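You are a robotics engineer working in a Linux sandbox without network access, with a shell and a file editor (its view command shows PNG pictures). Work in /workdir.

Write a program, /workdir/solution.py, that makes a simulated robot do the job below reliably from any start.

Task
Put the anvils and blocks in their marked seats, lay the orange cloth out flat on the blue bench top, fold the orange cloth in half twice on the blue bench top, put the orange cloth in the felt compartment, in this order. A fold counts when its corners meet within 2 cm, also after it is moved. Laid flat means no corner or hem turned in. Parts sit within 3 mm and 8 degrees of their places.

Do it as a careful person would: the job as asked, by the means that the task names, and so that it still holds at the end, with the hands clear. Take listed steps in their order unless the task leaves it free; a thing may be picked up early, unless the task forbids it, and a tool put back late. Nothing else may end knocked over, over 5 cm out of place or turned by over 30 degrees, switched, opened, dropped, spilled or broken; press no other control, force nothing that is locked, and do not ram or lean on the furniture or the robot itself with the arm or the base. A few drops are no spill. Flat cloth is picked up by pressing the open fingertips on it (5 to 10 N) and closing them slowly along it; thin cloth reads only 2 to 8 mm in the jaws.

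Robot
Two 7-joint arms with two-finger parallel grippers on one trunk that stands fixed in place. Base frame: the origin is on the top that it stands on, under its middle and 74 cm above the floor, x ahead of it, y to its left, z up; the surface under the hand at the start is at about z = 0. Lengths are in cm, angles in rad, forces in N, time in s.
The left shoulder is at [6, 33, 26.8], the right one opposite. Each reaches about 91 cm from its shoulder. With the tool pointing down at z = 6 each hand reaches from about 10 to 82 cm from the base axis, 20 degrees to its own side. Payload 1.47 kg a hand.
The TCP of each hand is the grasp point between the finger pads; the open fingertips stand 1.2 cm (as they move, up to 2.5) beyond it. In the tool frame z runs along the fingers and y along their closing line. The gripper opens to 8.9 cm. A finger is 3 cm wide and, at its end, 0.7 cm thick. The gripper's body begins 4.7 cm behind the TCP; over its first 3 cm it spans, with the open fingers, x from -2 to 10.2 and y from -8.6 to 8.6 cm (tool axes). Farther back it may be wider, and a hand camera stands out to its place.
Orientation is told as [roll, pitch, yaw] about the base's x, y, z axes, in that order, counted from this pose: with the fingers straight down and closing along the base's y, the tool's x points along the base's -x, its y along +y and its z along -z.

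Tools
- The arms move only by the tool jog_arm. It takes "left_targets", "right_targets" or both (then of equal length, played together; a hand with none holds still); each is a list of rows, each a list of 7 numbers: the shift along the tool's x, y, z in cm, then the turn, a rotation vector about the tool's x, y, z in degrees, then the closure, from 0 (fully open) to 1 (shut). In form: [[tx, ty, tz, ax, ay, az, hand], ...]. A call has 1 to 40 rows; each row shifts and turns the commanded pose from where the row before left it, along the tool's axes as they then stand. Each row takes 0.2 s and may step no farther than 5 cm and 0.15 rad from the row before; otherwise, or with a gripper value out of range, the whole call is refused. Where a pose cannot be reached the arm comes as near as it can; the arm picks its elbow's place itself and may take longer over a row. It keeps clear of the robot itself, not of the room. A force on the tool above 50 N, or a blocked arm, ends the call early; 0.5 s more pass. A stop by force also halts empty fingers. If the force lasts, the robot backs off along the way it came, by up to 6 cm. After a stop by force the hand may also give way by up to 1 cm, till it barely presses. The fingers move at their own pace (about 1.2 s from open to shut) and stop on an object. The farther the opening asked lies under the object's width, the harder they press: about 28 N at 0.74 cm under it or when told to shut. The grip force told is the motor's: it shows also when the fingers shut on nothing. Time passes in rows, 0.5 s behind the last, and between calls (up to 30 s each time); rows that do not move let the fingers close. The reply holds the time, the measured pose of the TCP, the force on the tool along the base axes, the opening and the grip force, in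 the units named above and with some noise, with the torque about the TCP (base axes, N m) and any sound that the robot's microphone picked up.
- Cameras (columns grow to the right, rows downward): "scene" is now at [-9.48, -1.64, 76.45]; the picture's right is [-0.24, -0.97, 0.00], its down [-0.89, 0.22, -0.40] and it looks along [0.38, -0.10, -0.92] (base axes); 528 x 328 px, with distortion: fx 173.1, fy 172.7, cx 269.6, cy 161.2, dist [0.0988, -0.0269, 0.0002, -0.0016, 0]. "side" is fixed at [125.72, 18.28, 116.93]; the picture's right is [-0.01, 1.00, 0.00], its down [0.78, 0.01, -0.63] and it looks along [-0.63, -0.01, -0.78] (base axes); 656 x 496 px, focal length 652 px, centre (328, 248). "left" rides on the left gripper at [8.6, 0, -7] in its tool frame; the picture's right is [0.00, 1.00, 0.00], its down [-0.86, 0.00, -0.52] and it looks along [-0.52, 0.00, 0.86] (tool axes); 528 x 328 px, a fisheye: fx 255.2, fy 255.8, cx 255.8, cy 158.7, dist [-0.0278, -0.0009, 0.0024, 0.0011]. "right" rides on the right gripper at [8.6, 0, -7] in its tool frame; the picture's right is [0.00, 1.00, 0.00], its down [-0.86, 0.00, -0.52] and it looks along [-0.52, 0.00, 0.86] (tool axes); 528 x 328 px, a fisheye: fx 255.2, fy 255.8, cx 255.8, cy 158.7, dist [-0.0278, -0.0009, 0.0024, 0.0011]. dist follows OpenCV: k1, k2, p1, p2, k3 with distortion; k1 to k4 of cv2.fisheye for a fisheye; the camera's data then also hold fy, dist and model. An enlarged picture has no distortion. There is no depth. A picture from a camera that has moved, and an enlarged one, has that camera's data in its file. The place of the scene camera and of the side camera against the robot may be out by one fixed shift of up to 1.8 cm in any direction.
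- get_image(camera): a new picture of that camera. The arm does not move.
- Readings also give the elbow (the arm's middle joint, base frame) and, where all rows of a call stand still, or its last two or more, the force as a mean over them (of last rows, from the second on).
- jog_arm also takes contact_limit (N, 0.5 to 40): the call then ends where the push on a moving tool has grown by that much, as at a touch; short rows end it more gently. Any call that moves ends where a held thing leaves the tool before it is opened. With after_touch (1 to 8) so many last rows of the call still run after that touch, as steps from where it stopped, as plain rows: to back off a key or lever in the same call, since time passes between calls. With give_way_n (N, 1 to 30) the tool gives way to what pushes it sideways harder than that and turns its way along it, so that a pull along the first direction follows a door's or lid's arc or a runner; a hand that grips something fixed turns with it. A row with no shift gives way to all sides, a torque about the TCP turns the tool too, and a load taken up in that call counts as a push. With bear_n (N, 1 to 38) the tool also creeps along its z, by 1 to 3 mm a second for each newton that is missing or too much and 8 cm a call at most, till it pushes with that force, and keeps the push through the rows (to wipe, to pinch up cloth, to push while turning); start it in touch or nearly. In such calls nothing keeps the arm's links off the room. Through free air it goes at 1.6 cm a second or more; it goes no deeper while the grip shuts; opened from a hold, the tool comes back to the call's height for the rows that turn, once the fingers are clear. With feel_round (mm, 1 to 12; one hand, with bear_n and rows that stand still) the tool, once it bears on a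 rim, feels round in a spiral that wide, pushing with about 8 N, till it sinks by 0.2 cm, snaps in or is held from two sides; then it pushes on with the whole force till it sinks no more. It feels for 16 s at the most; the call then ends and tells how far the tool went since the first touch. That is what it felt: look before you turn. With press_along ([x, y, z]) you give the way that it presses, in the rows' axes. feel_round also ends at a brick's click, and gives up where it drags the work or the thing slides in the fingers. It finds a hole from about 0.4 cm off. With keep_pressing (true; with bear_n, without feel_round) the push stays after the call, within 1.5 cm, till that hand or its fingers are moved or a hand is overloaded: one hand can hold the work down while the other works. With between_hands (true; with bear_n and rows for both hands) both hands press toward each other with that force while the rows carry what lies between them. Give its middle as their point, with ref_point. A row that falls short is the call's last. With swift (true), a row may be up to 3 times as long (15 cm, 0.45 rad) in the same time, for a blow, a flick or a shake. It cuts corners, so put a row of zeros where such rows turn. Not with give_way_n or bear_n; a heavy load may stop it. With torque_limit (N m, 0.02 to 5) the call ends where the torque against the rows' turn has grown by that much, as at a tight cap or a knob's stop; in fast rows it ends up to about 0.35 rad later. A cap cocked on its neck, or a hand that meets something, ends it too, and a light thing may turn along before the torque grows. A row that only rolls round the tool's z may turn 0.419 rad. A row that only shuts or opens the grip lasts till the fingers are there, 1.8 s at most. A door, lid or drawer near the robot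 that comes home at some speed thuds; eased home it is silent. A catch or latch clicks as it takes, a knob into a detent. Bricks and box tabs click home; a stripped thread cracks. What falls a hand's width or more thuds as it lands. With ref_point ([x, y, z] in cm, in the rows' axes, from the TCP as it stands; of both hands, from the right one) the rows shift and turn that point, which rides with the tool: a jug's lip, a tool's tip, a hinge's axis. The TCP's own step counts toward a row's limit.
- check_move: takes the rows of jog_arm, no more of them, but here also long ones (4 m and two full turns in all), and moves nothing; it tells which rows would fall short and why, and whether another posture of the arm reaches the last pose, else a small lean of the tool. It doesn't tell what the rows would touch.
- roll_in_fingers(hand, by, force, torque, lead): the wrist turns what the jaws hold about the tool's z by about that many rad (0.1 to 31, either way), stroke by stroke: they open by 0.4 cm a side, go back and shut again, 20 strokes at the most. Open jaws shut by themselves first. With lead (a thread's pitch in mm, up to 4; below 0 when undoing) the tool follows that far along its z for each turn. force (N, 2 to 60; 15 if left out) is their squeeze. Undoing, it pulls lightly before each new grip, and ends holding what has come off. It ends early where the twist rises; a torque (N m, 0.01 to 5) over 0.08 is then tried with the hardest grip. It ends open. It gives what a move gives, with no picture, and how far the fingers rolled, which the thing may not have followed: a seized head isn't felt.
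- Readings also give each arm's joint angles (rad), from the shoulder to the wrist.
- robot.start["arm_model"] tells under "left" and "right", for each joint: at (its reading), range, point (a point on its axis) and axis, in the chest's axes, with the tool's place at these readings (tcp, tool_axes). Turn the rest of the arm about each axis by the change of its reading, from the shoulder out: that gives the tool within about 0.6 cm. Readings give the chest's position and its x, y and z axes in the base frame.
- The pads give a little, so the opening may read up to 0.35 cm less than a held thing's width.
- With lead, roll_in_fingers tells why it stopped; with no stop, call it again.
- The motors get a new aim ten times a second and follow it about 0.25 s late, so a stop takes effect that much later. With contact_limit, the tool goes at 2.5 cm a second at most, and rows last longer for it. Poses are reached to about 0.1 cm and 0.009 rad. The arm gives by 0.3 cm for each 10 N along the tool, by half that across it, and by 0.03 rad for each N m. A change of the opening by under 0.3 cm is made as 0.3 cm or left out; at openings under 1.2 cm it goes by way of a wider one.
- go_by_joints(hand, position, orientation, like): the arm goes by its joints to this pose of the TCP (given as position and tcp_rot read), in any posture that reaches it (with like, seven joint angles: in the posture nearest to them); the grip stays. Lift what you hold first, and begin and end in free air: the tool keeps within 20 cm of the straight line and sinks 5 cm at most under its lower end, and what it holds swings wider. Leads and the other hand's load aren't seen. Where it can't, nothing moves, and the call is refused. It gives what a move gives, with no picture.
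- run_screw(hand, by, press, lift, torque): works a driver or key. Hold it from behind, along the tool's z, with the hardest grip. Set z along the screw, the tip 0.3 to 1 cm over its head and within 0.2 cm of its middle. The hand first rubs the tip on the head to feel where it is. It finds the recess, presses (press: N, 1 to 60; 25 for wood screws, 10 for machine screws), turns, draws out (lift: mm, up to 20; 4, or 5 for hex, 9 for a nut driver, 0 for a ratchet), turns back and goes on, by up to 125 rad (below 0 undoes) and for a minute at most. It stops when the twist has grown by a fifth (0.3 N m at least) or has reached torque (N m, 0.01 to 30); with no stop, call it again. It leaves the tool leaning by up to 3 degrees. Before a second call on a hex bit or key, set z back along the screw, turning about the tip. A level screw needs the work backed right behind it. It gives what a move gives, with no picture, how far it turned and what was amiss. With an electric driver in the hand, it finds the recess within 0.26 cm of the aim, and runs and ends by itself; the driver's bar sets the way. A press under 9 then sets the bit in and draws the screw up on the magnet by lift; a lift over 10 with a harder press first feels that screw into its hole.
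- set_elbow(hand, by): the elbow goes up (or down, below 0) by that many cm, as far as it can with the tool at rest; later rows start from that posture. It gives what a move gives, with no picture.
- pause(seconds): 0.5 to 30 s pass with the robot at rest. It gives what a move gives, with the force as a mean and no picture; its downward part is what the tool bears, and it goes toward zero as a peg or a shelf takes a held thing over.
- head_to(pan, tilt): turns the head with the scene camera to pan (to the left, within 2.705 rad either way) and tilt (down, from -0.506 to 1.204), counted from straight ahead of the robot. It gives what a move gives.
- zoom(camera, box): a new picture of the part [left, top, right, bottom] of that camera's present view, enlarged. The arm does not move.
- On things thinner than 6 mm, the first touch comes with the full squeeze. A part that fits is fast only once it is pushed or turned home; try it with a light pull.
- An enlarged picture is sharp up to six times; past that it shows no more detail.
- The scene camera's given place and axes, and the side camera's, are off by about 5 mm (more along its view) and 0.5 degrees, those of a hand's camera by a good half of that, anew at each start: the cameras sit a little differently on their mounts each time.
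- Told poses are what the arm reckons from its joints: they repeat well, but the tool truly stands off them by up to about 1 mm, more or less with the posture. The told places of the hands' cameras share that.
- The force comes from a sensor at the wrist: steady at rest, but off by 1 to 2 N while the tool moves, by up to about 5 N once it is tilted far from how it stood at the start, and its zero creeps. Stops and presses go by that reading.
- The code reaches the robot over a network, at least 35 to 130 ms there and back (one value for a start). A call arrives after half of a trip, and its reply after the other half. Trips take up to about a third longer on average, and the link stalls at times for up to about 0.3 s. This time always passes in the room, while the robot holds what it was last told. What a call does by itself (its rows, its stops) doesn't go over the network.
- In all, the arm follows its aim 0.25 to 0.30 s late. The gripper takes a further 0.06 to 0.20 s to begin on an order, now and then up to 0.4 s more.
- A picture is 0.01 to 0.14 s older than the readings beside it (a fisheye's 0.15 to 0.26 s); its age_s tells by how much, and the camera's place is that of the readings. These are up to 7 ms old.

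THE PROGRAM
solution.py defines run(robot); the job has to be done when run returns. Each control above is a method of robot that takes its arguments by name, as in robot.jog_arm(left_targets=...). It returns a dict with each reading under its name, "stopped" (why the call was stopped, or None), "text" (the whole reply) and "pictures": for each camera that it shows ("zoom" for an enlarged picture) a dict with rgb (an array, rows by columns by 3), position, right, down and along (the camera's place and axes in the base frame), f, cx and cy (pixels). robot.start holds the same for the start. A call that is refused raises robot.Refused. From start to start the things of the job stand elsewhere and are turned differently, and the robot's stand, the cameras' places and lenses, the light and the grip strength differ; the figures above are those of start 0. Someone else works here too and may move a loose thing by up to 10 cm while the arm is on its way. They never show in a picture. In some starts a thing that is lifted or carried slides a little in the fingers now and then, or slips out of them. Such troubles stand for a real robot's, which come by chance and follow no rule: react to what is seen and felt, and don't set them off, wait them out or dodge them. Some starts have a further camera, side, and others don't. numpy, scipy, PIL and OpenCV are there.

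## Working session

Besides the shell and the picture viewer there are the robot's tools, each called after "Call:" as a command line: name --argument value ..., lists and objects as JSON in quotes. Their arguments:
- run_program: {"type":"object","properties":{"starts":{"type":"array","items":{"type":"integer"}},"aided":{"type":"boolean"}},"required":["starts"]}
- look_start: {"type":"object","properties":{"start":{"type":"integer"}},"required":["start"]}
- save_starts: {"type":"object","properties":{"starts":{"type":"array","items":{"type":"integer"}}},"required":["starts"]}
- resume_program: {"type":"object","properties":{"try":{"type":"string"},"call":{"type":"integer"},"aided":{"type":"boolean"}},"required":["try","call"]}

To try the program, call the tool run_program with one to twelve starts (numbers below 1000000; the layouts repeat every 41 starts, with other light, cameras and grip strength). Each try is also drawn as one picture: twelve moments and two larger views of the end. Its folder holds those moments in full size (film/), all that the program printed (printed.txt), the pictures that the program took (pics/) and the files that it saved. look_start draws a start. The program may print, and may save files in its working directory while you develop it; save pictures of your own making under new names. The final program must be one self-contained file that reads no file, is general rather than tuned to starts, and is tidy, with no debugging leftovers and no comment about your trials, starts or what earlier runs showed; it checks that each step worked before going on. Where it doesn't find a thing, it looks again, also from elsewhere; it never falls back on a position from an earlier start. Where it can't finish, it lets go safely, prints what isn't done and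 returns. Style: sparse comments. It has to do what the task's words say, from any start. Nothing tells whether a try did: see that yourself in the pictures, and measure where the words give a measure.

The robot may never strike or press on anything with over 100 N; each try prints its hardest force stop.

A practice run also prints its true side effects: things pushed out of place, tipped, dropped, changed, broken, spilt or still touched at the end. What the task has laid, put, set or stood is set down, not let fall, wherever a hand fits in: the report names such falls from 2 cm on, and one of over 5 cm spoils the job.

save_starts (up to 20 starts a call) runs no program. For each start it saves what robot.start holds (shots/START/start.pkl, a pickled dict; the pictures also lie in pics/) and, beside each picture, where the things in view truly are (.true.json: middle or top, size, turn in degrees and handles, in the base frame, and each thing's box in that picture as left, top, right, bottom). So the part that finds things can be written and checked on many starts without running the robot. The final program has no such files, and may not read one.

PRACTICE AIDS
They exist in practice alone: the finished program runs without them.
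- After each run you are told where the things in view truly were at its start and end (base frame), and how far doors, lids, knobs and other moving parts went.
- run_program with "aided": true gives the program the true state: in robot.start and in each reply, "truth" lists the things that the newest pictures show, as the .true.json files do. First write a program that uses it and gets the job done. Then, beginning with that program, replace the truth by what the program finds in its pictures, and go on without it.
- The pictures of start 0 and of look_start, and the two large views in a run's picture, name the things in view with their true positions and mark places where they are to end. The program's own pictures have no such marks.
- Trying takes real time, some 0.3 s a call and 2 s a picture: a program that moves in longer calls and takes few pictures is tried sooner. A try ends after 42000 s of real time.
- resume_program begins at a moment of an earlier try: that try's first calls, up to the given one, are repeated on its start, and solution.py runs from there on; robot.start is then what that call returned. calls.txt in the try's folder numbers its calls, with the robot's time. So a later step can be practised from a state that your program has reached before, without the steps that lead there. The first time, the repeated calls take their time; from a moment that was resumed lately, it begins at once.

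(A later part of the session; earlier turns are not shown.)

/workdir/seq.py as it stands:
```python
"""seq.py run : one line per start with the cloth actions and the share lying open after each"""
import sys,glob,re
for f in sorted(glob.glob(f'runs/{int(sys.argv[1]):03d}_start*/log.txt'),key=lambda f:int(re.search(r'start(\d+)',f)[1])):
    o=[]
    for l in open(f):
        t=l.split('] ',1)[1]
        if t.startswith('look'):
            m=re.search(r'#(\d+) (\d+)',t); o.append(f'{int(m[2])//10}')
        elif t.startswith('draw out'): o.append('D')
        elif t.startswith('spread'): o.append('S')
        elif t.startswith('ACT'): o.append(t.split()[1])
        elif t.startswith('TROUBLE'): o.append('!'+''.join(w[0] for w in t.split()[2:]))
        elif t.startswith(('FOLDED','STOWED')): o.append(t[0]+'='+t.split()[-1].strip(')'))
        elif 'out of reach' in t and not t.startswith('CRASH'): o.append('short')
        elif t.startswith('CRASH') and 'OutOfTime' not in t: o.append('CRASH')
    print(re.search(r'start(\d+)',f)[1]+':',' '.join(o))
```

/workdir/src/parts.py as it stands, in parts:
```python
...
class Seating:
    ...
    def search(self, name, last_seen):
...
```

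Call:
run_program --starts '[14,16,17,18,19,20,21,22,23,24,26,27]' --aided true

```text
start 14: the program ran to its end; ended at 316 s after 137 calls; force stops 0; side effects: anvil cloth is still touched; picture: runs/031_start14/film.png
truly, at the start (base frame, cm): flat anvil middle [47.2, -7.6, 3.2], turned 45.0 degrees; vee anvil middle [38.0, -16.8, 3.5], turned 45.0 degrees; steel hardness block middle [35.8, -25.7, 1.6], turned -139.0 degrees; brass hardness block middle [42.6, -12.2, 2.1], turned 45.0 degrees; orange cloth middle [62.6, 22.6, 1.9], its own corners [[53.2, 23.5, 1.5], [63.3, 32.2, 0.1], [64.2, 35.5, 0.5], [63.5, 14.0, 0.1]], 31% lying open; blue bench top top [31.8, 15.6, 0.0], turned 45.0 degrees; felt compartment top [25.6, 0.5, 1.8], turned 45.0 degrees; anvil case middle [27.6, -1.5, 2.7], turned 45.0 degrees; anvil case work board middle [30.1, -3.9, 1.7], turned 45.0 degrees
truly, at the end (base frame, cm): flat anvil middle [47.2, -7.6, 3.2], turned 45.0 degrees; vee anvil middle [38.0, -16.8, 3.5], turned 45.0 degrees; steel hardness block middle [35.8, -25.7, 1.6], turned -139.0 degrees; brass hardness block middle [42.6, -12.2, 2.1], turned 45.0 degrees; orange cloth middle [26.5, 0.1, 2.3], its own corners [[34.2, 1.8, 5.0], [34.0, -0.3, 4.9], [34.5, 0.4, 6.1], [34.3, 0.6, 5.4]], 25% lying open; blue bench top top [31.8, 15.6, 0.0], turned 45.0 degrees; felt compartment top [25.6, 0.5, 1.8], turned 45.0 degrees; anvil case middle [27.6, -1.5, 2.7], turned 45.0 degrees; anvil case work board middle [30.1, -3.9, 1.7], turned 45.0 degrees

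start 16: the program ran to its end; ended at 307 s after 133 calls; force stops 0; side effects: anvil cloth is still touched; picture: runs/031_start16/film.png
truly, at the start (base frame, cm): flat anvil middle [52.3, -8.5, 1.8], turned -79.0 degrees; vee anvil middle [38.0, -16.8, 3.5], turned 45.0 degrees; steel hardness block middle [37.2, -24.2, 1.7], turned -76.0 degrees; brass hardness block middle [42.6, -12.2, 2.1], turned 45.0 degrees; orange cloth middle [64.1, 26.7, 1.9], its own corners [[57.6, 24.3, 2.6], [62.7, 34.2, 2.4], [63.6, 31.3, 4.7], [62.9, 20.4, 0.1]], 26% lying open; blue bench top top [31.8, 15.6, 0.0], turned 45.0 degrees; felt compartment top [25.6, 0.5, 1.8], turned 45.0 degrees; anvil case middle [27.6, -1.5, 2.7], turned 45.0 degrees; anvil case work board middle [30.1, -3.9, 1.7], turned 45.0 degrees
truly, at the end (base frame, cm): flat anvil middle [52.3, -8.5, 1.8], turned -79.0 degrees; vee anvil middle [38.0, -16.8, 3.5], turned 45.0 degrees; steel hardness block middle [37.2, -24.2, 1.7], turned -76.0 degrees; brass hardness block middle [42.6, -12.2, 2.1], turned 45.0 degrees; orange cloth middle [53.0, 3.7, 25.9], its own corners [[48.3, 2.1, 42.3], [46.8, -0.7, 11.1], [47.0, -0.8, 12.7], [52.3, 3.5, 40.5]], 8% lying open; blue bench top top [31.8, 15.6, 0.0], turned 45.0 degrees; felt compartment top [25.6, 0.5, 1.8], turned 45.0 degrees; anvil case middle [27.6, -1.5, 2.7], turned 45.0 degrees; anvil case work board middle [30.1, -3.9, 1.7], turned 45.0 degrees

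start 17: the program ran to its end; ended at 295 s after 118 calls; force stops 0; side effects: none; picture: runs/031_start17/film.png
truly, at the start (base frame, cm): flat anvil middle [49.4, -5.6, 3.0], turned -79.0 degrees; vee anvil middle [38.0, -16.8, 3.5], turned 45.0 degrees; steel hardness block middle [31.8, -25.5, 1.8], turned -94.0 degrees; brass hardness block middle [42.6, -12.2, 2.1], turned 45.0 degrees; orange cloth middle [54.9, 28.6, 2.2], its own corners [[47.0, 27.2, 1.3], [54.2, 37.1, 2.4], [53.7, 32.8, 5.4], [55.8, 16.7, 0.1]], 25% lying open; blue bench top top [31.8, 15.6, 0.0], turned 45.0 degrees; felt compartment top [25.6, 0.5, 1.8], turned 45.0 degrees; anvil case middle [27.6, -1.5, 2.7], turned 45.0 degrees; anvil case work board middle [30.1, -3.9, 1.7], turned 45.0 degrees
truly, at the end (base frame, cm): flat anvil middle [49.4, -5.6, 3.0], turned -79.0 degrees; vee anvil middle [38.0, -16.8, 3.5], turned 45.0 degrees; steel hardness block middle [31.8, -25.5, 1.8], turned -94.0 degrees; brass hardness block middle [42.6, -12.2, 2.1], turned 45.0 degrees; orange cloth middle [47.7, 19.9, 0.2], its own corners [[26.5, 20.7, 1.4], [48.4, 41.7, 0.1], [69.0, 18.7, 1.0], [46.7, 4.4, 0.1]], 95% lying open; blue bench top top [31.8, 15.6, 0.0], turned 45.0 degrees; felt compartment top [25.6, 0.5, 1.8], turned 45.0 degrees; anvil case middle [27.6, -1.5, 2.7], turned 45.0 degrees; anvil case work board middle [30.1, -3.9, 1.7], turned 45.0 degrees

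start 18: the program ran to its end; ended at 341 s after 126 calls; force stops 0; side effects: anvil cloth is still touched; picture: runs/031_start18/film.png
truly, at the start (base frame, cm): flat anvil middle [52.3, -8.8, 1.8], turned -25.0 degrees; vee anvil middle [38.0, -16.8, 3.5], turned 45.0 degrees; steel hardness block middle [33.6, -25.2, 2.1], turned 163.0 degrees; brass hardness block middle [46.2, -11.5, 2.1], turned 38.0 degrees; orange cloth middle [53.5, 24.8, 2.1], its own corners [[46.2, 26.6, 0.8], [54.9, 36.7, 1.4], [50.6, 29.6, 5.7], [51.6, 11.9, 0.1]], 24% lying open; blue bench top top [31.8, 15.6, 0.0], turned 45.0 degrees; felt compartment top [25.6, 0.5, 1.8], turned 45.0 degrees; anvil case middle [27.6, -1.5, 2.7], turned 45.0 degrees; anvil case work board middle [30.1, -3.9, 1.7], turned 45.0 degrees
truly, at the end (base frame, cm): flat anvil middle [52.3, -8.8, 1.8], turned -25.0 degrees; vee anvil middle [38.0, -16.8, 3.5], turned 45.0 degrees; steel hardness block middle [33.6, -25.2, 2.1], turned 163.0 degrees; brass hardness block middle [46.2, -11.5, 2.1], turned 38.0 degrees; orange cloth middle [51.3, 19.0, 0.2], its own corners [[31.8, 21.4, 0.0], [50.9, 40.7, 0.1], [73.3, 18.8, 0.1], [52.1, 3.6, 0.1]], 90% lying open; blue bench top top [31.8, 15.6, 0.0], turned 45.0 degrees; felt compartment top [25.6, 0.5, 1.8], turned 45.0 degrees; anvil case work board middle [30.1, -3.9, 1.7], turned 45.0 degrees; anvil case middle [27.6, -1.5, 2.7], turned 45.0 degrees

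start 19: the program ran to its end; ended at 330 s after 122 calls; force stops 0; side effects: anvil cloth is still touched; picture: runs/031_start19/film.png
truly, at the start (base frame, cm): flat anvil middle [49.5, -6.0, 3.0], turned 73.0 degrees; vee anvil middle [38.0, -16.8, 3.5], turned 45.0 degrees; steel hardness block middle [32.2, -22.1, 2.1], turned 163.0 degrees; brass hardness block middle [42.6, -12.2, 2.1], turned 45.0 degrees; orange cloth middle [64.7, 22.7, 2.3], its own corners [[57.8, 21.5, 2.6], [65.6, 28.2, 1.7], [62.1, 29.2, 4.5], [62.2, 15.9, 0.1]], 20% lying open; blue bench top top [31.8, 15.6, 0.0], turned 45.0 degrees; felt compartment top [25.6, 0.5, 1.8], turned 45.0 degrees; anvil case middle [27.6, -1.5, 2.7], turned 45.0 degrees; anvil case work board middle [30.1, -3.9, 1.7], turned 45.0 degrees
truly, at the end (base frame, cm): flat anvil middle [49.5, -6.0, 3.0], turned 73.0 degrees; vee anvil middle [38.0, -16.8, 3.5], turned 45.0 degrees; steel hardness block middle [32.2, -22.1, 2.1], turned 163.0 degrees; brass hardness block middle [42.6, -12.2, 2.1], turned 45.0 degrees; orange cloth middle [42.1, 22.1, 0.2], its own corners [[43.7, 0.9, 0.5], [23.3, 20.6, 1.1], [40.8, 44.2, 0.1], [63.7, 23.2, 0.1]], 95% lying open; blue bench top top [31.8, 15.6, 0.0], turned 45.0 degrees; felt compartment top [25.6, 0.5, 1.8], turned 45.0 degrees; anvil case middle [27.6, -1.5, 2.7], turned 45.0 degrees; anvil case work board middle [30.1, -3.9, 1.7], turned 45.0 degrees

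start 20: the program ran to its end; ended at 331 s after 135 calls; force stops 0; side effects: anvil cloth is still touched; picture: runs/031_start20/film.png
truly, at the start (base frame, cm): flat anvil middle [52.4, -8.6, 1.8], turned 168.0 degrees; vee anvil middle [39.7, -19.1, 3.4], turned -10.0 degrees; steel hardness block middle [35.1, -26.5, 1.6], turned 167.0 degrees; brass hardness block middle [42.6, -12.2, 2.1], turned 45.0 degrees; orange cloth middle [54.9, 24.3, 1.9], its own corners [[48.7, 21.3, 2.5], [54.1, 32.1, 0.1], [56.1, 32.3, 0.5], [52.5, 14.4, 0.1]], 27% lying open; blue bench top top [31.8, 15.6, 0.0], turned 45.0 degrees; felt compartment top [25.6, 0.5, 1.8], turned 45.0 degrees; anvil case middle [27.6, -1.5, 2.7], turned 45.0 degrees; anvil case work board middle [30.1, -3.9, 1.7], turned 45.0 degrees
truly, at the end (base frame, cm): flat anvil middle [52.4, -8.6, 1.8], turned 168.0 degrees; vee anvil middle [39.6, -19.3, 3.4], turned -10.0 degrees; steel hardness block middle [35.1, -26.7, 1.6], turned 168.0 degrees; brass hardness block middle [42.4, -12.4, 2.1], turned 45.0 degrees; orange cloth middle [49.0, 30.3, 0.9], its own corners [[50.5, 42.4, 0.0], [53.7, 20.4, 0.0], [52.9, 16.5, 0.0], [43.8, 30.1, 0.1]], 35% lying open; blue bench top top [31.8, 15.6, 0.0], turned 45.0 degrees; felt compartment top [25.5, 0.2, 1.8], turned 45.0 degrees; anvil case work board middle [29.8, -4.2, 1.7], turned 45.0 degrees; anvil case middle [27.5, -1.8, 2.7], turned 45.0 degrees

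start 21: the program ran to its end; ended at 307 s after 129 calls; force stops 0; side effects: anvil cloth is still touched; picture: runs/031_start21/film.png
truly, at the start (base frame, cm): flat anvil middle [50.6, -11.2, 1.7], turned 75.0 degrees; vee anvil middle [38.0, -16.8, 3.5], turned 45.0 degrees; steel hardness block middle [35.3, -23.3, 2.1], turned -106.0 degrees; brass hardness block middle [42.6, -12.2, 2.1], turned 45.0 degrees; orange cloth middle [57.7, 22.9, 2.2], its own corners [[49.6, 25.4, 0.8], [57.3, 32.3, 1.5], [57.6, 26.7, 6.6], [53.3, 14.0, 0.1]], 24% lying open; blue bench top top [31.8, 15.6, 0.0], turned 45.0 degrees; felt compartment top [25.6, 0.5, 1.8], turned 45.0 degrees; anvil case middle [27.6, -1.5, 2.7], turned 45.0 degrees; anvil case work board middle [30.1, -3.9, 1.7], turned 45.0 degrees
truly, at the end (base frame, cm): flat anvil middle [50.6, -11.2, 1.7], turned 75.0 degrees; vee anvil middle [38.0, -16.8, 3.5], turned 45.0 degrees; steel hardness block middle [35.3, -23.3, 2.1], turned -106.0 degrees; brass hardness block middle [42.6, -12.2, 2.1], turned 45.0 degrees; orange cloth middle [74.8, 18.1, 0.3], its own corners [[74.3, 2.5, 3.0], [73.8, 2.2, 3.3], [89.0, 28.0, 0.1], [88.4, 28.7, 0.2]], 50% lying open; blue bench top top [31.8, 15.6, 0.0], turned 45.0 degrees; felt compartment top [25.6, 0.5, 1.8], turned 45.0 degrees; bridge pillar middle [51.9, 21.2, -16.7], turned 45.0 degrees; black thumb nut middle [55.6, 24.9, -18.6], turned 45.0 degrees; anvil case work board middle [30.1, -3.9, 1.7], turned 45.0 degrees; anvil case middle [27.6, -1.5, 2.7], turned 45.0 degrees

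start 22: the program ran to its end; ended at 314 s after 137 calls; force stops 1, the hardest at 94 N; side effects: anvil cloth is still touched; picture: runs/031_start22/film.png
truly, at the start (base frame, cm): flat anvil middle [45.7, -16.2, 1.6], turned 62.0 degrees; vee anvil middle [30.9, -23.8, 3.5], turned 45.0 degrees; steel hardness block middle [26.2, -29.5, 2.1], turned 12.0 degrees; brass hardness block middle [38.8, -20.4, 2.1], turned 39.0 degrees; orange cloth middle [51.7, 15.5, 2.2], its own corners [[44.2, 17.2, 0.4], [56.2, 23.8, 1.3], [50.1, 22.5, 4.5], [49.0, 7.4, 0.1]], 23% lying open; blue bench top top [24.7, 8.5, 0.0], turned 45.0 degrees; felt compartment top [18.6, -6.5, 1.8], turned 45.0 degrees; anvil case middle [20.6, -8.6, 2.7], turned 45.0 degrees; anvil case work board middle [23.0, -11.0, 1.7], turned 45.0 degrees
truly, at the end (base frame, cm): flat anvil middle [45.2, -16.7, 1.6], turned 74.0 degrees; vee anvil middle [30.9, -23.8, 3.5], turned 45.0 degrees; steel hardness block middle [26.2, -29.5, 2.1], turned 12.0 degrees; brass hardness block middle [38.8, -20.4, 2.1], turned 39.0 degrees; orange cloth middle [60.3, 13.3, 20.9], its own corners [[48.8, 2.7, 31.7], [49.5, 2.7, 6.5], [71.6, 24.7, 6.5], [70.3, 24.1, 31.7]], 12% lying open; blue bench top top [24.7, 8.5, 0.0], turned 45.0 degrees; felt compartment top [18.5, -6.5, 1.8], turned 45.0 degrees; anvil case middle [20.5, -8.6, 2.7], turned 45.0 degrees; anvil case work board middle [22.9, -10.9, 1.7], turned 45.0 degrees

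start 23: the program ran to its end; ended at 308 s after 124 calls; force stops 0; side effects: anvil cloth is still touched; picture: runs/031_start23/film.png
truly, at the start (base frame, cm): flat anvil middle [51.4, -7.6, 3.0], turned -41.0 degrees; vee anvil middle [38.0, -16.8, 3.5], turned 45.0 degrees; steel hardness block middle [31.3, -23.3, 2.1], turned -95.0 degrees; brass hardness block middle [43.7, -19.0, 0.9], turned -50.0 degrees; orange cloth middle [59.2, 21.3, 2.1], its own corners [[52.1, 24.6, 2.3], [59.8, 30.2, 1.5], [60.0, 24.7, 5.6], [55.1, 12.5, 0.1]], 25% lying open; blue bench top top [31.8, 15.6, 0.0], turned 45.0 degrees; felt compartment top [25.6, 0.5, 1.8], turned 45.0 degrees; anvil case middle [27.6, -1.5, 2.7], turned 45.0 degrees; anvil case work board middle [30.1, -3.9, 1.7], turned 45.0 degrees
truly, at the end (base frame, cm): flat anvil middle [51.4, -7.6, 3.0], turned -41.0 degrees; vee anvil middle [38.0, -16.8, 3.5], turned 45.0 degrees; steel hardness block middle [31.3, -23.3, 2.1], turned -95.0 degrees; brass hardness block middle [43.7, -19.0, 0.9], turned -50.0 degrees; orange cloth middle [62.1, 9.4, 0.4], its own corners [[61.1, -0.8, 0.1], [63.9, -0.9, 0.1], [64.2, -0.8, 0.1], [62.5, -0.8, 0.1]], 26% lying open; blue bench top top [31.8, 15.6, 0.0], turned 45.0 degrees; felt compartment top [25.6, 0.5, 1.8], turned 45.0 degrees; anvil case middle [27.6, -1.5, 2.7], turned 45.0 degrees; anvil case work board middle [30.0, -3.9, 1.7], turned 45.0 degrees

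start 24: the program ran to its end; ended at 292 s after 132 calls; force stops 0; side effects: none; picture: runs/031_start24/film.png
truly, at the start (base frame, cm): flat anvil middle [51.5, -12.3, 1.6], turned 41.0 degrees; vee anvil middle [38.0, -16.8, 3.5], turned 45.0 degrees; steel hardness block middle [34.9, -22.0, 2.1], turned 166.0 degrees; brass hardness block middle [42.6, -12.2, 2.1], turned 45.0 degrees; orange cloth middle [57.8, 25.5, 2.3], its own corners [[50.9, 29.0, 2.0], [62.8, 33.6, 2.1], [56.6, 31.5, 5.8], [53.2, 17.5, 0.1]], 23% lying open; blue bench top top [31.8, 15.6, 0.0], turned 45.0 degrees; felt compartment top [25.6, 0.5, 1.8], turned 45.0 degrees; anvil case middle [27.6, -1.5, 2.7], turned 45.0 degrees; anvil case work board middle [30.1, -3.9, 1.7], turned 45.0 degrees
truly, at the end (base frame, cm): flat anvil middle [51.5, -12.3, 1.6], turned 41.0 degrees; vee anvil middle [37.8, -16.9, 3.5], turned 45.0 degrees; steel hardness block middle [34.7, -22.1, 2.1], turned 166.0 degrees; brass hardness block middle [42.4, -12.3, 2.1], turned 45.0 degrees; orange cloth middle [52.8, 33.3, 0.8], its own corners [[39.2, 45.1, 0.1], [52.3, 33.3, 0.1], [51.3, 20.2, 2.0], [52.0, 20.8, 0.1]], 42% lying open; blue bench top top [31.8, 15.6, 0.0], turned 45.0 degrees; felt compartment top [25.4, 0.4, 1.8], turned 45.0 degrees; anvil case middle [27.4, -1.7, 2.7], turned 45.0 degrees; anvil case work board middle [29.9, -4.1, 1.7], turned 45.0 degrees

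start 26: the program ran to its end; ended at 298 s after 125 calls; force stops 0; side effects: anvil cloth is still touched; picture: runs/031_start26/film.png
truly, at the start (base frame, cm): flat anvil middle [47.2, -7.6, 3.2], turned 45.0 degrees; vee anvil middle [38.0, -16.8, 3.5], turned 45.0 degrees; steel hardness block middle [35.4, -25.8, 1.7], turned 51.0 degrees; brass hardness block middle [42.6, -12.2, 2.1], turned 45.0 degrees; orange cloth middle [53.8, 28.4, 2.0], its own corners [[45.9, 27.4, 0.5], [52.7, 37.1, 2.3], [53.2, 32.9, 4.3], [52.6, 17.9, 0.1]], 26% lying open; blue bench top top [31.8, 15.6, 0.0], turned 45.0 degrees; felt compartment top [25.6, 0.5, 1.8], turned 45.0 degrees; anvil case middle [27.6, -1.5, 2.7], turned 45.0 degrees; anvil case work board middle [30.1, -3.9, 1.7], turned 45.0 degrees
truly, at the end (base frame, cm): flat anvil middle [47.0, -7.7, 3.2], turned 45.0 degrees; vee anvil middle [37.8, -16.9, 3.5], turned 45.0 degrees; steel hardness block middle [35.3, -25.9, 1.7], turned 51.0 degrees; brass hardness block middle [42.4, -12.3, 2.1], turned 45.0 degrees; orange cloth middle [14.2, 0.5, 13.5], its own corners [[16.4, 0.5, 24.1], [16.2, 1.5, 23.6], [16.1, 0.8, 23.3], [16.1, 1.7, 23.7]], 11% lying open; blue bench top top [31.8, 15.6, 0.0], turned 45.0 degrees; felt compartment top [25.3, 0.3, 1.8], turned 45.0 degrees; anvil case middle [27.4, -1.7, 2.7], turned 45.0 degrees; anvil case work board middle [29.9, -4.1, 1.7], turned 45.0 degrees

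start 27: the program ran to its end; ended at 301 s after 126 calls; force stops 0; side effects: none; picture: runs/031_start27/film.png
truly, at the start (base frame, cm): flat anvil middle [49.3, -5.6, 3.0], turned 130.0 degrees; vee anvil middle [38.0, -16.8, 3.5], turned 45.0 degrees; steel hardness block middle [33.4, -21.4, 2.1], turned 45.0 degrees; brass hardness block middle [45.1, -13.7, 2.1], turned 146.0 degrees; orange cloth middle [63.1, 21.8, 2.3], its own corners [[55.1, 24.1, 1.3], [65.5, 32.6, 2.2], [61.2, 29.1, 4.8], [60.9, 10.4, 0.1]], 24% lying open; blue bench top top [31.8, 15.6, 0.0], turned 45.0 degrees; felt compartment top [25.6, 0.5, 1.8], turned 45.0 degrees; anvil case middle [27.6, -1.5, 2.7], turned 45.0 degrees; anvil case work board middle [30.1, -3.9, 1.7], turned 45.0 degrees
truly, at the end (base frame, cm): flat anvil middle [48.8, -5.9, 3.0], turned 131.0 degrees; vee anvil middle [37.6, -17.2, 3.5], turned 46.0 degrees; steel hardness block middle [33.1, -21.9, 2.1], turned 46.0 degrees; brass hardness block middle [44.7, -14.1, 2.1], turned 147.0 degrees; orange cloth middle [61.1, 9.1, 0.4], its own corners [[62.8, -1.2, 0.8], [61.8, 0.6, 0.2], [63.6, -1.0, 0.1], [64.7, -0.3, 0.1]], 26% lying open; blue bench top top [31.8, 15.6, 0.0], turned 45.0 degrees; felt compartment top [25.0, -0.1, 1.8], turned 46.0 degrees; fixture dowel middle [48.4, 17.7, -17.9], turned 45.0 degrees; fixture dowel middle [45.2, 14.5, -17.9], turned 45.0 degrees; bridge pillar middle [51.9, 21.2, -16.7], turned 45.0 degrees; black thumb nut middle [55.6, 24.9, -18.6], turned 45.0 degrees; anvil case work board middle [29.5, -4.5, 1.7], turned 46.0 degrees; anvil case middle [27.0, -2.1, 2.7], turned 46.0 degrees; steel roller middle [41.7, 19.4,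 -17.4], turned 45.0 degrees; roller cradle middle [36.3, 14.8, -18.2], turned 45.0 degrees
```

```bash
cd /workdir; python seq.py 31; grep -h -B3 -A2 -i "force.* N" runs/031_start22/log.txt | cut -c1-260 | head -30
```

```text
14: 29 D 44 R+ 86 He 83 He 92 He 98 f1 49 F=1.53 f2 50 F=1.45 24 F=2.37 st 25 F=2.04
16: 25 D 35 D !fdnctc 36 D 33 R+e 38 R- 59 R+e 97 f1 48 F=2.12 f2 48 F=2.16 23 F=6.45 !cldnle 22 D
17: 23 D 28 R+ !fdnctc 28 R+ !fdnctc 29 R+ !fdnctc 28 R+ 36 D 40 R- 48 D 34 R- 53 R+ 90 i
18: 22 D 38 R+ 51 R+ 68 R+ 89 H- 92 i 94 He 90 i 94 He 97 i 98 He 97 i 98 He
19: 19 D 43 R- 71 R+ 82 He 65 R- 89 He 91 i i 95 He 89 i 86 He 93 i 93 D
20: 25 D 43 R- 86 He 98 f1 49 F=4.62 f2 49 F=4.52 24 F=7.52 st 25 F=7.55 27 F=7.43 S=7.43 DONE 29 D 36 R-
21: 22 D 27 D 33 R- 47 R+ 87 H- 88 He 91 i 94 He 96 f1 49 F=0.86 f2 49 F=0.93
22: 22 D 38 R+ 58 R- 84 He 94 f1 47 F=1.42 f2 47 F=1.36 48 F=1.28 !rhdngttbe 47 R- 96 f1 re re re !cfewnls 69 72 R+e
23: 24 D 30 R+ 67 R+ 83 He 93 He 98 f1 49 F=1.3 f2 49 F=1.26 24 F=3.21 st
24: 20 D 35 R- 67 R+ 43 R- 65 R+e 96 f1 48 F=0.93 f2 48 F=0.88 22 F=4.34 !cldnle 22 D
26: 24 D 38 R- 45 R+e !fdnctc 45 R+e 92 i 96 f1 49 F=1.36 f2 49 F=1.27 24 F=1.79 st 25 F=1.79
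27: 22 D 41 R- 41 R+ 83 H- 96 He 97 f1 48 F=0.65 f2 48 F=0.67 24 F=3.36 st 25 F=3.04
[209 2571] look: #24 480.94 [[14.8, 29.5, 15.3, 32.4], [0.5, 0.7, 0.5, 1.0], [1.6, 1.9, 1.8, 1.8]] ([[43.2, -21.6, 0.2], [43.0, -21.5, 0.1], [72.2, -14.8, 0.1], [72.0, -13.5, 0.2]], 2.1, 0.5)
[209 2571] FOLDED: ('ERR', 1.28)
[209 2571] edge: -19.99 [ 42.49 -21.77  -0.  ] 15.61 15.16 2.97
[217 2607] jog: {'right': ([69.02,  4.51,  5.21])} stopped in row 28 (right hand): the force on the tool passed its limit at 94 N (the readin 
[217 2607] TROUBLE: the right hand did not get to the bench's edge
[222 2632] jog: {'left': ([56.62, 29.33, 45.  ]), 'right': ([ 36.66, -19.21,  20.86])}  
```

```bash
cd /workdir; grep -h "brink\|edge:" runs/031_start*/log.txt | cut -c1-100; grep -n "brink\|calibrated" runs/031_start22/log.txt | cut -c1-200; cat helds.py; python helds.py 31 3 520 22:23,24,25
```

```text
[19 73] brink: -26.747372 [33.56  0.    0.  ]
[216 2572] edge: -26.75 [ 32.54 -25.59   0.  ] 16.75 15.83 5.97
[281 3749] edge: -26.75 [ 24.52 -25.81   0.  ] 8.90 16.01 5.24
[18 70] brink: -25.939342 [33.64 -0.33  0.  ]
[235 3059] edge: -25.99 [ 32.71 -25.06   0.  ] 16.85 15.65 6.09
[19 63] brink: -26.614845 [33.51 -0.07  0.  ]
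[19 58] brink: -25.607414 [33.67 -0.21  0.  ]
[19 65] brink: -26.657019 [33.55  0.01  0.  ]
[28 101] brink: -26.197039 [33.48  0.05  0.  ]
[171 1910] edge: -26.95 [ 31.86 -24.58   0.  ] 16.34 15.54 7.16
[238 2872] edge: -26.90 [ 24.23 -25.75   0.  ] 8.81 15.74 5.40
[19 62] brink: -26.242098 [33.44  0.15  0.  ]
[287 4099] edge: -26.84 [ 32.31 -24.85   0.  ] 16.37 15.35 6.66
[19 72] brink: -22.84375 [43.54 -0.11  0.  ]
[178 2332] edge: -21.84 [ 42.44 -21.78  -0.  ] 16.42 15.08 4.92
[209 2571] edge: -19.99 [ 42.49 -21.77  -0.  ] 15.61 15.16 2.97
[29 102] brink: -25.996992 [33.52  0.23  0.  ]
[242 3142] edge: -27.40 [ 32.28 -24.53   0.  ] 15.55 15.50 7.44
[19 70] brink: -26.93319 [33.62  0.14  0.  ]
[211 2825] edge: -27.03 [ 32.39 -25.54   0.  ] 16.73 15.07 6.18
[19 68] brink: -26.173605 [33.55 -0.5   0.  ]
[200 2460] edge: -25.97 [ 29.   -22.55   0.  ] 16.65 15.66 8.86
[266 3741] edge: -26.02 [ 24.52 -25.53   0.  ] 8.50 16.34 5.29
[28 101] brink: -26.300163 [33.52  0.28  0.  ]
[225 2953] edge: -27.40 [ 32.68 -24.74   0.  ] 16.96 15.15 7.27
[294 4277] edge: -27.25 [ 24.32 -25.99   0.  ] 9.29 16.26 5.30
7:[19 70] calibrated: left [-0.1  -0.05 -0.37] [-0.01 -0.18 -0.04] [20.48 -8.5   0.  ] 44.95 0.88
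8:[19 72] brink: -22.84375 [43.54 -0.11  0.  ]
"""helds.py run cols size s:n,n,n ..."""
from dev import *
import cv2
run,cols,size=map(int,sys.argv[1:4]); ims=[]
for a in sys.argv[4:]:
    s,ns=a.split(':')
    for n in ns.split(','):
        f=glob.glob(f'runs/{run:03d}_start{s}/d{int(n):03d}_*.pkl')
        im=cv2.resize(pickle.load(open(f[0],'rb'))['view']['rgb'][...,::-1],(size,size),interpolation=cv2.INTER_AREA) if f else np.zeros((size,size,3),np.uint8)
        cv2.putText(im,f'{s}#{n}',(2,12),0,.45,(0,255,255),1); ims.append(im)
ims+=[np.zeros_like(ims[0])]*(-len(ims)%cols)
cv2.imwrite('pics/m.png',np.vstack([np.hstack(ims[i:i+cols]) for i in range(0,len(ims),cols)]))
```

View /workdir/pics/m.png

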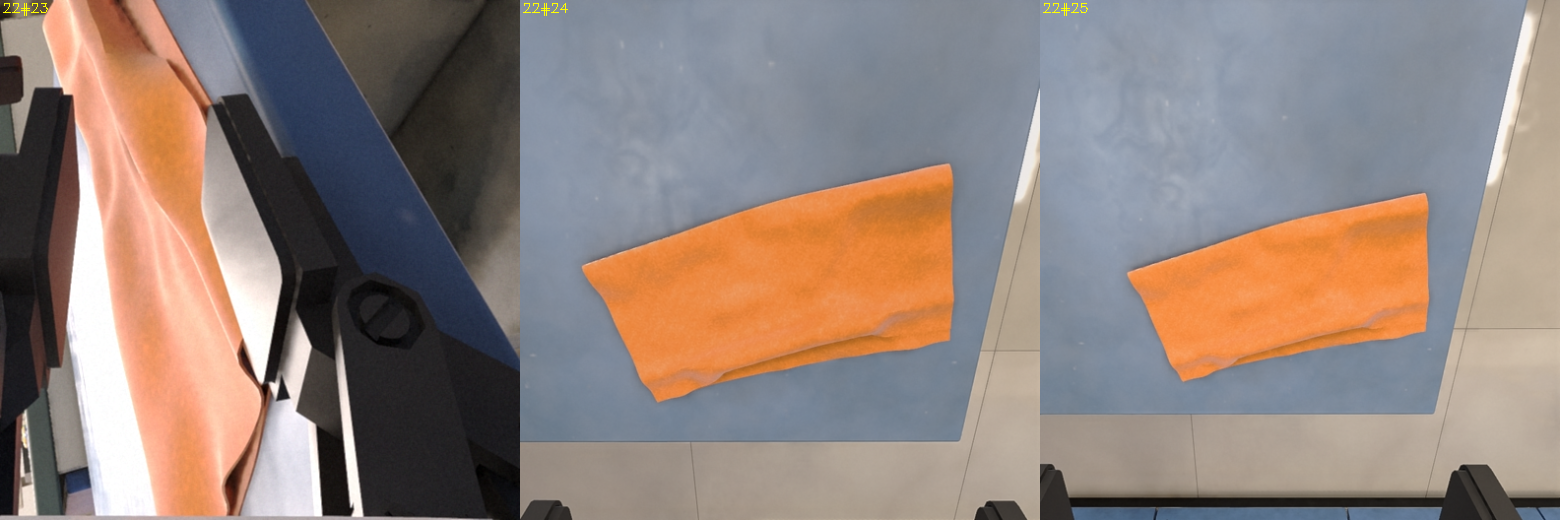

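```bash
cd /workdir
cat > f2.py <<'E'
"""f2.py run starts: corner pairs through the folds. held=near end, free=far end; offsets are top minus bottom"""
import sys,re,numpy as np,ast
np.set_printoptions(precision=1,suppress=True,sign=' ')
def f(a): return ','.join('%.1f'%x for x in a)
for s in sys.argv[2:]:
    L=open(f'runs/{int(sys.argv[1]):03d}_start{s}/log.txt').read().split('\n'); on=False; ids=None
    print('==',s,L[0].split(':',1)[1])
    for l in L:
        m=re.search(r'\((\[\[.*?\]\]), ([\d.]+), ([\d.]+)\)',l); t=l.split('] ',1)[-1]
        if t.startswith('ACT'):
            on=t.split()[1] in('f1','f2','st','re'); stage=t.split()[1] if t.split()[1]!='re' else stage
            if stage=='f1': ids=None
            if on: print(t)
        if not on: continue
        if m:
            C=np.array(ast.literal_eval(m[1]))
            if ids is None:
                o=np.argsort(C[:,2]); bot=sorted(o[:2],key=lambda i:C[i,0]); top=sorted(o[2:],key=lambda i:C[i,0]); ids=[bot[0],top[0],bot[1],top[1]]
            b,a,d,c=C[ids]; tag=t.split()[0][:4]+t.split()[1]
            if stage=='f1' and not tag.startswith('look'): continue
            if tag.startswith('corn'): print('  ',tag,re.sub(r'\s+',' ',t[t.index('['):t.index('(')]))
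            else: print('  ',tag,'near',f(b),'d',f(a-b),'| far',f(d),'d',f(c-d))
        elif t.startswith(('clasped','pinched','tight','TROU')): print('  ',t[:32])
E
python f2.py 31 14 16 20 23 24 26 27
```

```text
== 14  14 {'bias': 0.2, 'over': 1.3}
ACT: f1
   pinched: [0.2, 0.2] [0.01, 0.0]
   look#24 near 16.4,-6.0,0.1 d 1.2,0.9,0.2 | far 47.9,-6.8,0.1 d 0.4,0.6,0.1
ACT: f2
   look#25 near 32.6,-25.5,0.1 d 0.7,1.2,0.2 | far 62.9,-16.2,0.1 d 0.1,0.8,0.1
   hand#26 near 34.5,-31.0,-0.4 d 0.7,1.0,-0.1 | far 64.6,-21.6,0.1 d 0.2,0.8,0.1
   clasped: 0.20 [-0.5  0.5  0.9]
   pinched: [0.16] [0.0]
   peek#27 near 16.6,-7.8,31.5 d 0.8,0.8,-0.7 | far 19.1,-8.5,1.0 d -0.4,2.9,-0.7
   peek#28 near 39.7,-7.7,15.5 d 0.8,0.7,-0.7 | far 22.6,-7.3,0.1 d 0.9,-0.4,0.0
   corn#29 [22.11 7.3 0. ] 0.45 -0.36 1.19 
   corn#30 [22.65 -8.15 0. ] -0.09 0.49 1.07 
   peek#31 near 23.0,-7.5,5.1 d 0.8,0.8,-0.7 | far 22.6,-7.5,0.1 d 1.0,-0.3,0.0
   peek#32 near 23.5,-7.7,2.8 d 0.8,0.7,-0.7 | far 22.7,-7.5,0.1 d 1.1,-0.3,0.0
   hand#33 near 21.7,-7.5,0.1 d 0.6,1.8,0.4 | far 22.4,-7.5,0.1 d 1.2,-0.3,0.0
   look#34 near 20.7,-7.8,0.1 d 0.6,1.7,0.4 | far 21.5,-7.7,0.1 d 1.1,-0.3,0.0
ACT: st
   look#35 near 24.8,-25.7,0.1 d 0.3,1.6,0.4 | far 25.4,-25.3,0.1 d 1.1,-0.1,0.0
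   hand#36 near 25.7,-31.0,-0.1 d 0.2,1.7,0.2 | far 26.1,-30.4,-0.2 d 1.2,-0.1,-0.2
   clasped: 0.32 [-0.5  0.6  3.1]
   peek#37 near 33.0,-20.8,29.7 d -0.3,1.0,-1.3 | far 33.2,-20.6,29.0 d 0.9,-0.5,-0.5
   peek#38 near -6.7,9.2,23.9 d -0.9,0.0,-1.2 | far -6.7,9.5,23.2 d 0.7,1.0,-0.4
== 16  16 {'bias': 0.2, 'over': 1.3}
ACT: f1
   pinched: [0.25, 0.21] [0.0, 0.0]
   look#25 near 17.5,-5.3,0.1 d 1.6,-1.4,0.3 | far 49.2,-7.6,0.1 d 0.7,0.9,0.0
ACT: f2
   look#26 near 32.3,-23.7,0.1 d 2.0,-0.9,0.4 | far 63.3,-16.9,0.1 d 0.4,1.0,0.1
   hand#27 near 34.2,-29.4,-0.3 d 1.8,-0.9,-0.5 | far 65.1,-22.3,0.1 d 0.5,1.0,0.1
   clasped: 0.21 [-3.   0.8 -3.6]
   pinched: [0.29] [0.01]
   peek#28 near 16.8,-6.2,31.6 d 1.0,-2.3,-0.9 | far 19.4,-10.2,1.2 d -0.3,1.4,-0.8
   peek#29 near 39.8,-6.1,15.6 d 1.0,-2.2,-0.9 | far 22.0,-8.7,0.1 d 6.0,-0.2,0.0
   corn#30 [25.7 6.21 0. ] -3.07 -1.04 1.42 
   corn#31 [21.46 -8.6 0. ] 1.18 0.70 0.74 
   peek#32 near 22.4,-6.4,5.1 d 0.3,-2.4,-0.9 | far 19.1,-6.3,0.1 d 6.0,-2.2,0.0
   peek#33 near 23.0,-6.6,2.9 d 0.2,-2.7,-0.9 | far 19.2,-5.4,0.1 d 5.8,-2.7,0.0
   hand#34 near 22.6,-5.7,3.0 d 0.0,-3.0,-0.9 | far 19.1,-5.1,0.1 d 5.8,-2.9,0.0
   look#35 near 21.3,-5.0,0.4 d 0.6,-3.1,-0.3 | far 18.9,-4.9,0.1 d 5.8,-2.8,0.0
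   TROUBLE: the cloth's layers do n
   look#36 near 21.3,-5.0,0.4 d 0.6,-3.1,-0.3 | far 18.9,-4.9,0.1 d 5.8,-2.8,0.0
== 20  20 {'bias': 0.2, 'over': 1.3}
ACT: f1
   pinched: [0.25, 0.22] [0.01, 0.0
   look#18 near 16.8,-6.2,0.1 d 0.5,0.1,0.1 | far 47.9,-8.7,0.2 d -1.9,3.8,1.9
ACT: f2
   look#19 near 31.8,-24.4,0.1 d 0.5,0.1,0.1 | far 62.1,-16.1,0.2 d -3.0,2.9,1.9
   hand#20 near 33.8,-30.9,-0.5 d 0.5,0.0,-0.1 | far 64.0,-22.7,0.2 d -3.0,2.8,1.9
   clasped: 0.22 [-0.1 -0.1 -0.1]
   pinched: [0.25] [0.0]
   peek#21 near 16.4,-7.1,31.4 d 0.4,-0.3,-0.3 | far 17.5,-7.7,0.7 d 4.1,1.7,2.1
   peek#22 near 39.7,-7.0,15.6 d 0.3,-0.2,-0.4 | far 21.2,-5.6,0.1 d 6.3,2.6,0.0
   corn#23 [21.77 8.77 0. ] 0.71 1.19 0.83 
   corn#24 [21.05 -6.01 0. ] 1.43 -1.46 1.03 
   peek#25 near 21.6,-4.8,5.1 d 0.4,-0.3,-0.3 | far 21.4,-5.6,0.1 d 6.1,2.6,0.0
   peek#26 near 22.1,-5.2,3.0 d 0.3,-0.2,-0.3 | far 21.6,-6.3,0.1 d 6.3,3.2,0.0
   hand#27 near 20.7,-5.0,0.1 d 0.7,-0.4,0.2 | far 21.6,-6.2,0.1 d 6.3,3.2,0.0
   look#28 near 20.4,-5.6,0.1 d 0.7,-0.3,0.2 | far 21.4,-6.5,0.1 d 6.0,3.6,0.0
ACT: st
   look#29 near 24.5,-25.1,0.1 d 0.8,-0.2,0.2 | far 25.5,-25.7,0.1 d 5.4,4.7,0.0
   hand#30 near 25.5,-30.4,-0.3 d 0.9,-0.1,0.1 | far 26.2,-29.8,-0.6 d 5.4,3.7,0.8
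   clasped: 0.32 [0.4 0.3 1. ]
   peek#31 near 32.8,-20.9,29.4 d 0.7,-0.3,-0.3 | far 33.1,-20.8,28.6 d -0.8,-6.1,-26.2
   peek#32 near -6.4,9.6,23.8 d 0.2,0.5,-0.3 | far -6.4,10.0,23.0 d 9.9,-5.4,-21.1
   peek#33 near 6.3,-3.3,6.0 d 0.2,0.4,-0.3 | far 6.4,-3.0,5.2 d 1.9,5.6,-3.3
   hand#34 near 8.3,-5.1,1.9 d 0.0,0.9,0.4 | far 8.2,-4.6,1.9 d 0.5,7.0,0.0
   look#35 near 8.3,-5.1,1.9 d 0.0,0.9,0.4 | far 8.2,-4.6,1.9 d 0.5,7.0,0.0
== 23  23 {'bias': 0.5, 'over': 1.3}
ACT: f1
   pinched: [0.21, 0.21] [0.0, 0.01
   look#24 near 16.9,-6.2,0.1 d 0.5,-0.4,0.0 | far 47.8,-6.8,0.1 d 1.0,0.9,0.0
ACT: f2
   look#25 near 32.2,-23.7,0.1 d 0.7,-0.4,0.0 | far 62.5,-16.2,0.1 d 0.6,1.1,0.0
   hand#26 near 33.7,-28.5,-0.4 d 1.2,-2.6,0.8 | far 64.5,-23.4,0.1 d 0.6,1.0,0.0
   clasped: 1.01 [ 1.1 -1.2 -1. ]
   pinched: [0.21] [0.0]
   peek#27 near 16.7,-3.5,30.8 d 0.5,-3.2,0.7 | far 18.7,-6.9,0.9 d 0.6,1.1,-0.6
   peek#28 near 39.8,-3.5,15.0 d 0.5,-3.2,0.7 | far 21.8,-5.6,0.3 d 0.2,-0.2,-0.2
   corn#29 [22.49 9.86 0. ] 0.03 2.13 0.49 
   corn#30 [21.65 -6.21 0. ] 0.87 -1.06 0.64 
   peek#31 near 22.4,-1.9,4.4 d -0.1,-3.2,0.4 | far 21.9,-5.6,0.3 d 0.2,-0.2,-0.2
   peek#32 near 22.8,-2.4,2.3 d -0.1,-3.1,0.2 | far 22.2,-5.9,0.1 d 0.3,-0.3,0.0
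   hand#33 near 20.6,-3.4,0.1 d 0.7,-0.9,0.0 | far 22.0,-5.9,0.1 d 0.2,-0.1,0.0
   look#34 near 19.1,-3.7,0.1 d 0.8,-0.8,0.0 | far 20.8,-6.0,0.1 d 0.3,-0.2,0.0
ACT: st
== 24  24 {'bias': 0.2, 'over': 1.3}
ACT: f1
   pinched: [0.2, 0.2] [0.0, 0.0]
   look#24 near 17.8,-5.6,0.1 d 0.5,-0.6,0.1 | far 49.2,-6.5,0.1 d 0.1,0.7,0.5
ACT: f2
   look#25 near 32.1,-24.8,0.1 d 0.7,-0.4,0.0 | far 62.8,-17.0,0.1 d -0.1,0.7,0.5
   hand#26 near 34.1,-30.5,-0.6 d 0.7,-0.5,-0.1 | far 64.6,-22.5,0.1 d -0.2,0.6,0.5
   clasped: 0.20 [0.  0.2 2.2]
   pinched: [0.15] [0.01]
   peek#27 near 16.7,-6.4,31.4 d 0.5,-0.8,-0.4 | far 17.6,-10.5,1.2 d 0.8,2.5,-0.7
   peek#28 near 39.8,-6.4,15.6 d 0.5,-0.8,-0.4 | far 21.7,-10.1,0.1 d 0.9,4.1,0.0
   corn#29 [22.87 4.42 0. ] -0.26 -3.00 1.39 
   corn#30 [21.3 -9.97 0. ] 1.31 2.83 0.59 
   peek#31 near 22.0,-8.8,5.2 d 0.4,-0.8,-0.4 | far 20.6,-9.5,0.1 d 1.5,4.2,0.0
   peek#32 near 22.4,-9.1,2.9 d 0.4,-0.8,-0.4 | far 20.8,-9.7,0.1 d 1.5,4.0,0.0
   hand#33 near 21.1,-8.9,0.2 d 0.9,-0.7,1.0 | far 20.8,-9.7,0.1 d 1.5,4.1,0.0
   look#34 near 21.2,-9.0,0.2 d 0.6,-0.4,0.2 | far 20.8,-9.7,0.1 d 1.4,4.1,0.0
   TROUBLE: the cloth's layers do n
   look#35 near 21.2,-9.0,0.2 d 0.6,-0.4,0.2 | far 20.8,-9.7,0.1 d 1.4,4.1,0.0
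== 26  26 {'bias': 0.2, 'over': 1.3}
ACT: f1
   pinched: [0.24, 0.24] [0.0, 0.0]
   look#20 near 16.5,-6.4,0.1 d 0.8,0.6,0.9 | far 47.9,-7.2,0.1 d 0.2,0.7,0.0
ACT: f2
   look#21 near 29.0,-22.7,0.1 d 0.7,0.7,0.9 | far 59.4,-13.5,0.1 d 0.0,0.8,0.0
   hand#22 near 32.7,-31.0,-0.9 d 0.7,0.2,1.0 | far 61.5,-18.2,0.1 d 0.0,0.8,0.0
   clasped: 0.20 [ 2.9 -2.9  3.6]
   pinched: [0.4] [0.0]
   peek#23 near 17.3,-8.7,30.9 d 0.4,0.0,-0.4 | far 18.3,-7.8,0.7 d 1.7,1.8,-0.5
   peek#24 near 40.3,-8.6,14.8 d 0.5,-0.1,-0.3 | far 22.4,-7.9,1.4 d -0.6,0.7,-1.3
   corn#25 [21.58 7.53 0. ] 0.97 0.45 0.50 
   corn#26 [21.3 -8.76 0. ] 1.25 0.68 -0.15 
   peek#27 near 22.4,-8.8,4.5 d 0.4,0.0,-0.3 | far 22.3,-7.8,1.4 d -0.5,0.6,-1.3
   peek#28 near 22.8,-9.1,2.3 d 0.5,0.0,-0.3 | far 22.2,-8.2,0.5 d -0.2,0.8,-0.4
   hand#29 near 20.9,-7.7,0.1 d 1.4,0.0,1.1 | far 22.1,-8.1,0.1 d -0.2,0.7,0.0
   look#30 near 19.2,-8.2,0.1 d 1.4,0.0,1.1 | far 20.4,-8.5,0.1 d -0.3,0.8,0.0
ACT: st
   look#31 near 24.7,-25.1,0.1 d 1.4,0.0,1.1 | far 25.8,-25.2,0.1 d -0.4,0.8,0.0
   hand#32 near 25.4,-30.3,-0.3 d 1.6,-0.2,0.7 | far 26.6,-30.3,-0.5 d -0.5,0.9,-0.1
   clasped: 0.32 [ 2.7 -2.6  4.8]
   peek#33 near 32.9,-20.6,29.6 d 1.2,-0.4,-0.5 | far 33.7,-20.9,29.0 d -0.6,0.5,-0.4
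== 27  27 {'bias': 0.5, 'over': 1.3}
ACT: f1
   pinched: [0.19, 0.19] [0.01, 0.0
   look#24 near 17.2,-6.8,0.1 d 0.2,-0.4,0.4 | far 48.2,-6.5,0.1 d -0.1,0.6,0.1
ACT: f2
   look#25 near 32.5,-24.1,0.1 d 0.4,-0.4,0.3 | far 62.9,-16.2,0.1 d -0.2,0.5,0.1
   hand#26 near 34.6,-28.4,-0.4 d 0.5,-2.9,0.9 | far 65.0,-22.8,0.1 d -0.2,0.5,0.1
   clasped: 0.26 [ 2.6 -1.7 -0.7]
   pinched: [0.61] [0.0]
   peek#27 near 17.5,-3.6,30.7 d -0.7,-2.7,0.8 | far 19.7,-7.3,1.0 d 0.0,0.6,-0.2
   peek#28 near 40.4,-3.7,14.6 d -0.7,-2.6,0.8 | far 20.9,-6.3,0.1 d 1.3,-0.8,0.0
   corn#29 [20.68 8.73 0. ] 1.84 1.13 0.85 
   corn#30 [21. -6.98 0. ] 1.53 -0.06 0.75 
   peek#31 near 22.1,-3.0,4.3 d -0.6,-2.8,0.8 | far 20.9,-6.3,0.1 d 1.2,-0.7,0.0
   peek#32 near 22.6,-3.4,2.1 d -0.6,-2.5,0.8 | far 21.4,-6.6,0.1 d 1.1,-0.5,0.0
   hand#33 near 21.3,-3.7,0.1 d -0.5,-1.8,1.3 | far 21.2,-6.5,0.1 d 1.2,-0.6,0.0
   look#34 near 19.6,-3.9,0.2 d -1.0,-1.9,0.3 | far 19.2,-6.6,0.1 d 1.3,-0.6,0.0
ACT: st
   look#35 near 25.5,-22.8,0.2 d -0.5,-2.0,0.6 | far 25.7,-25.3,0.1 d 1.2,-0.2,0.0
```

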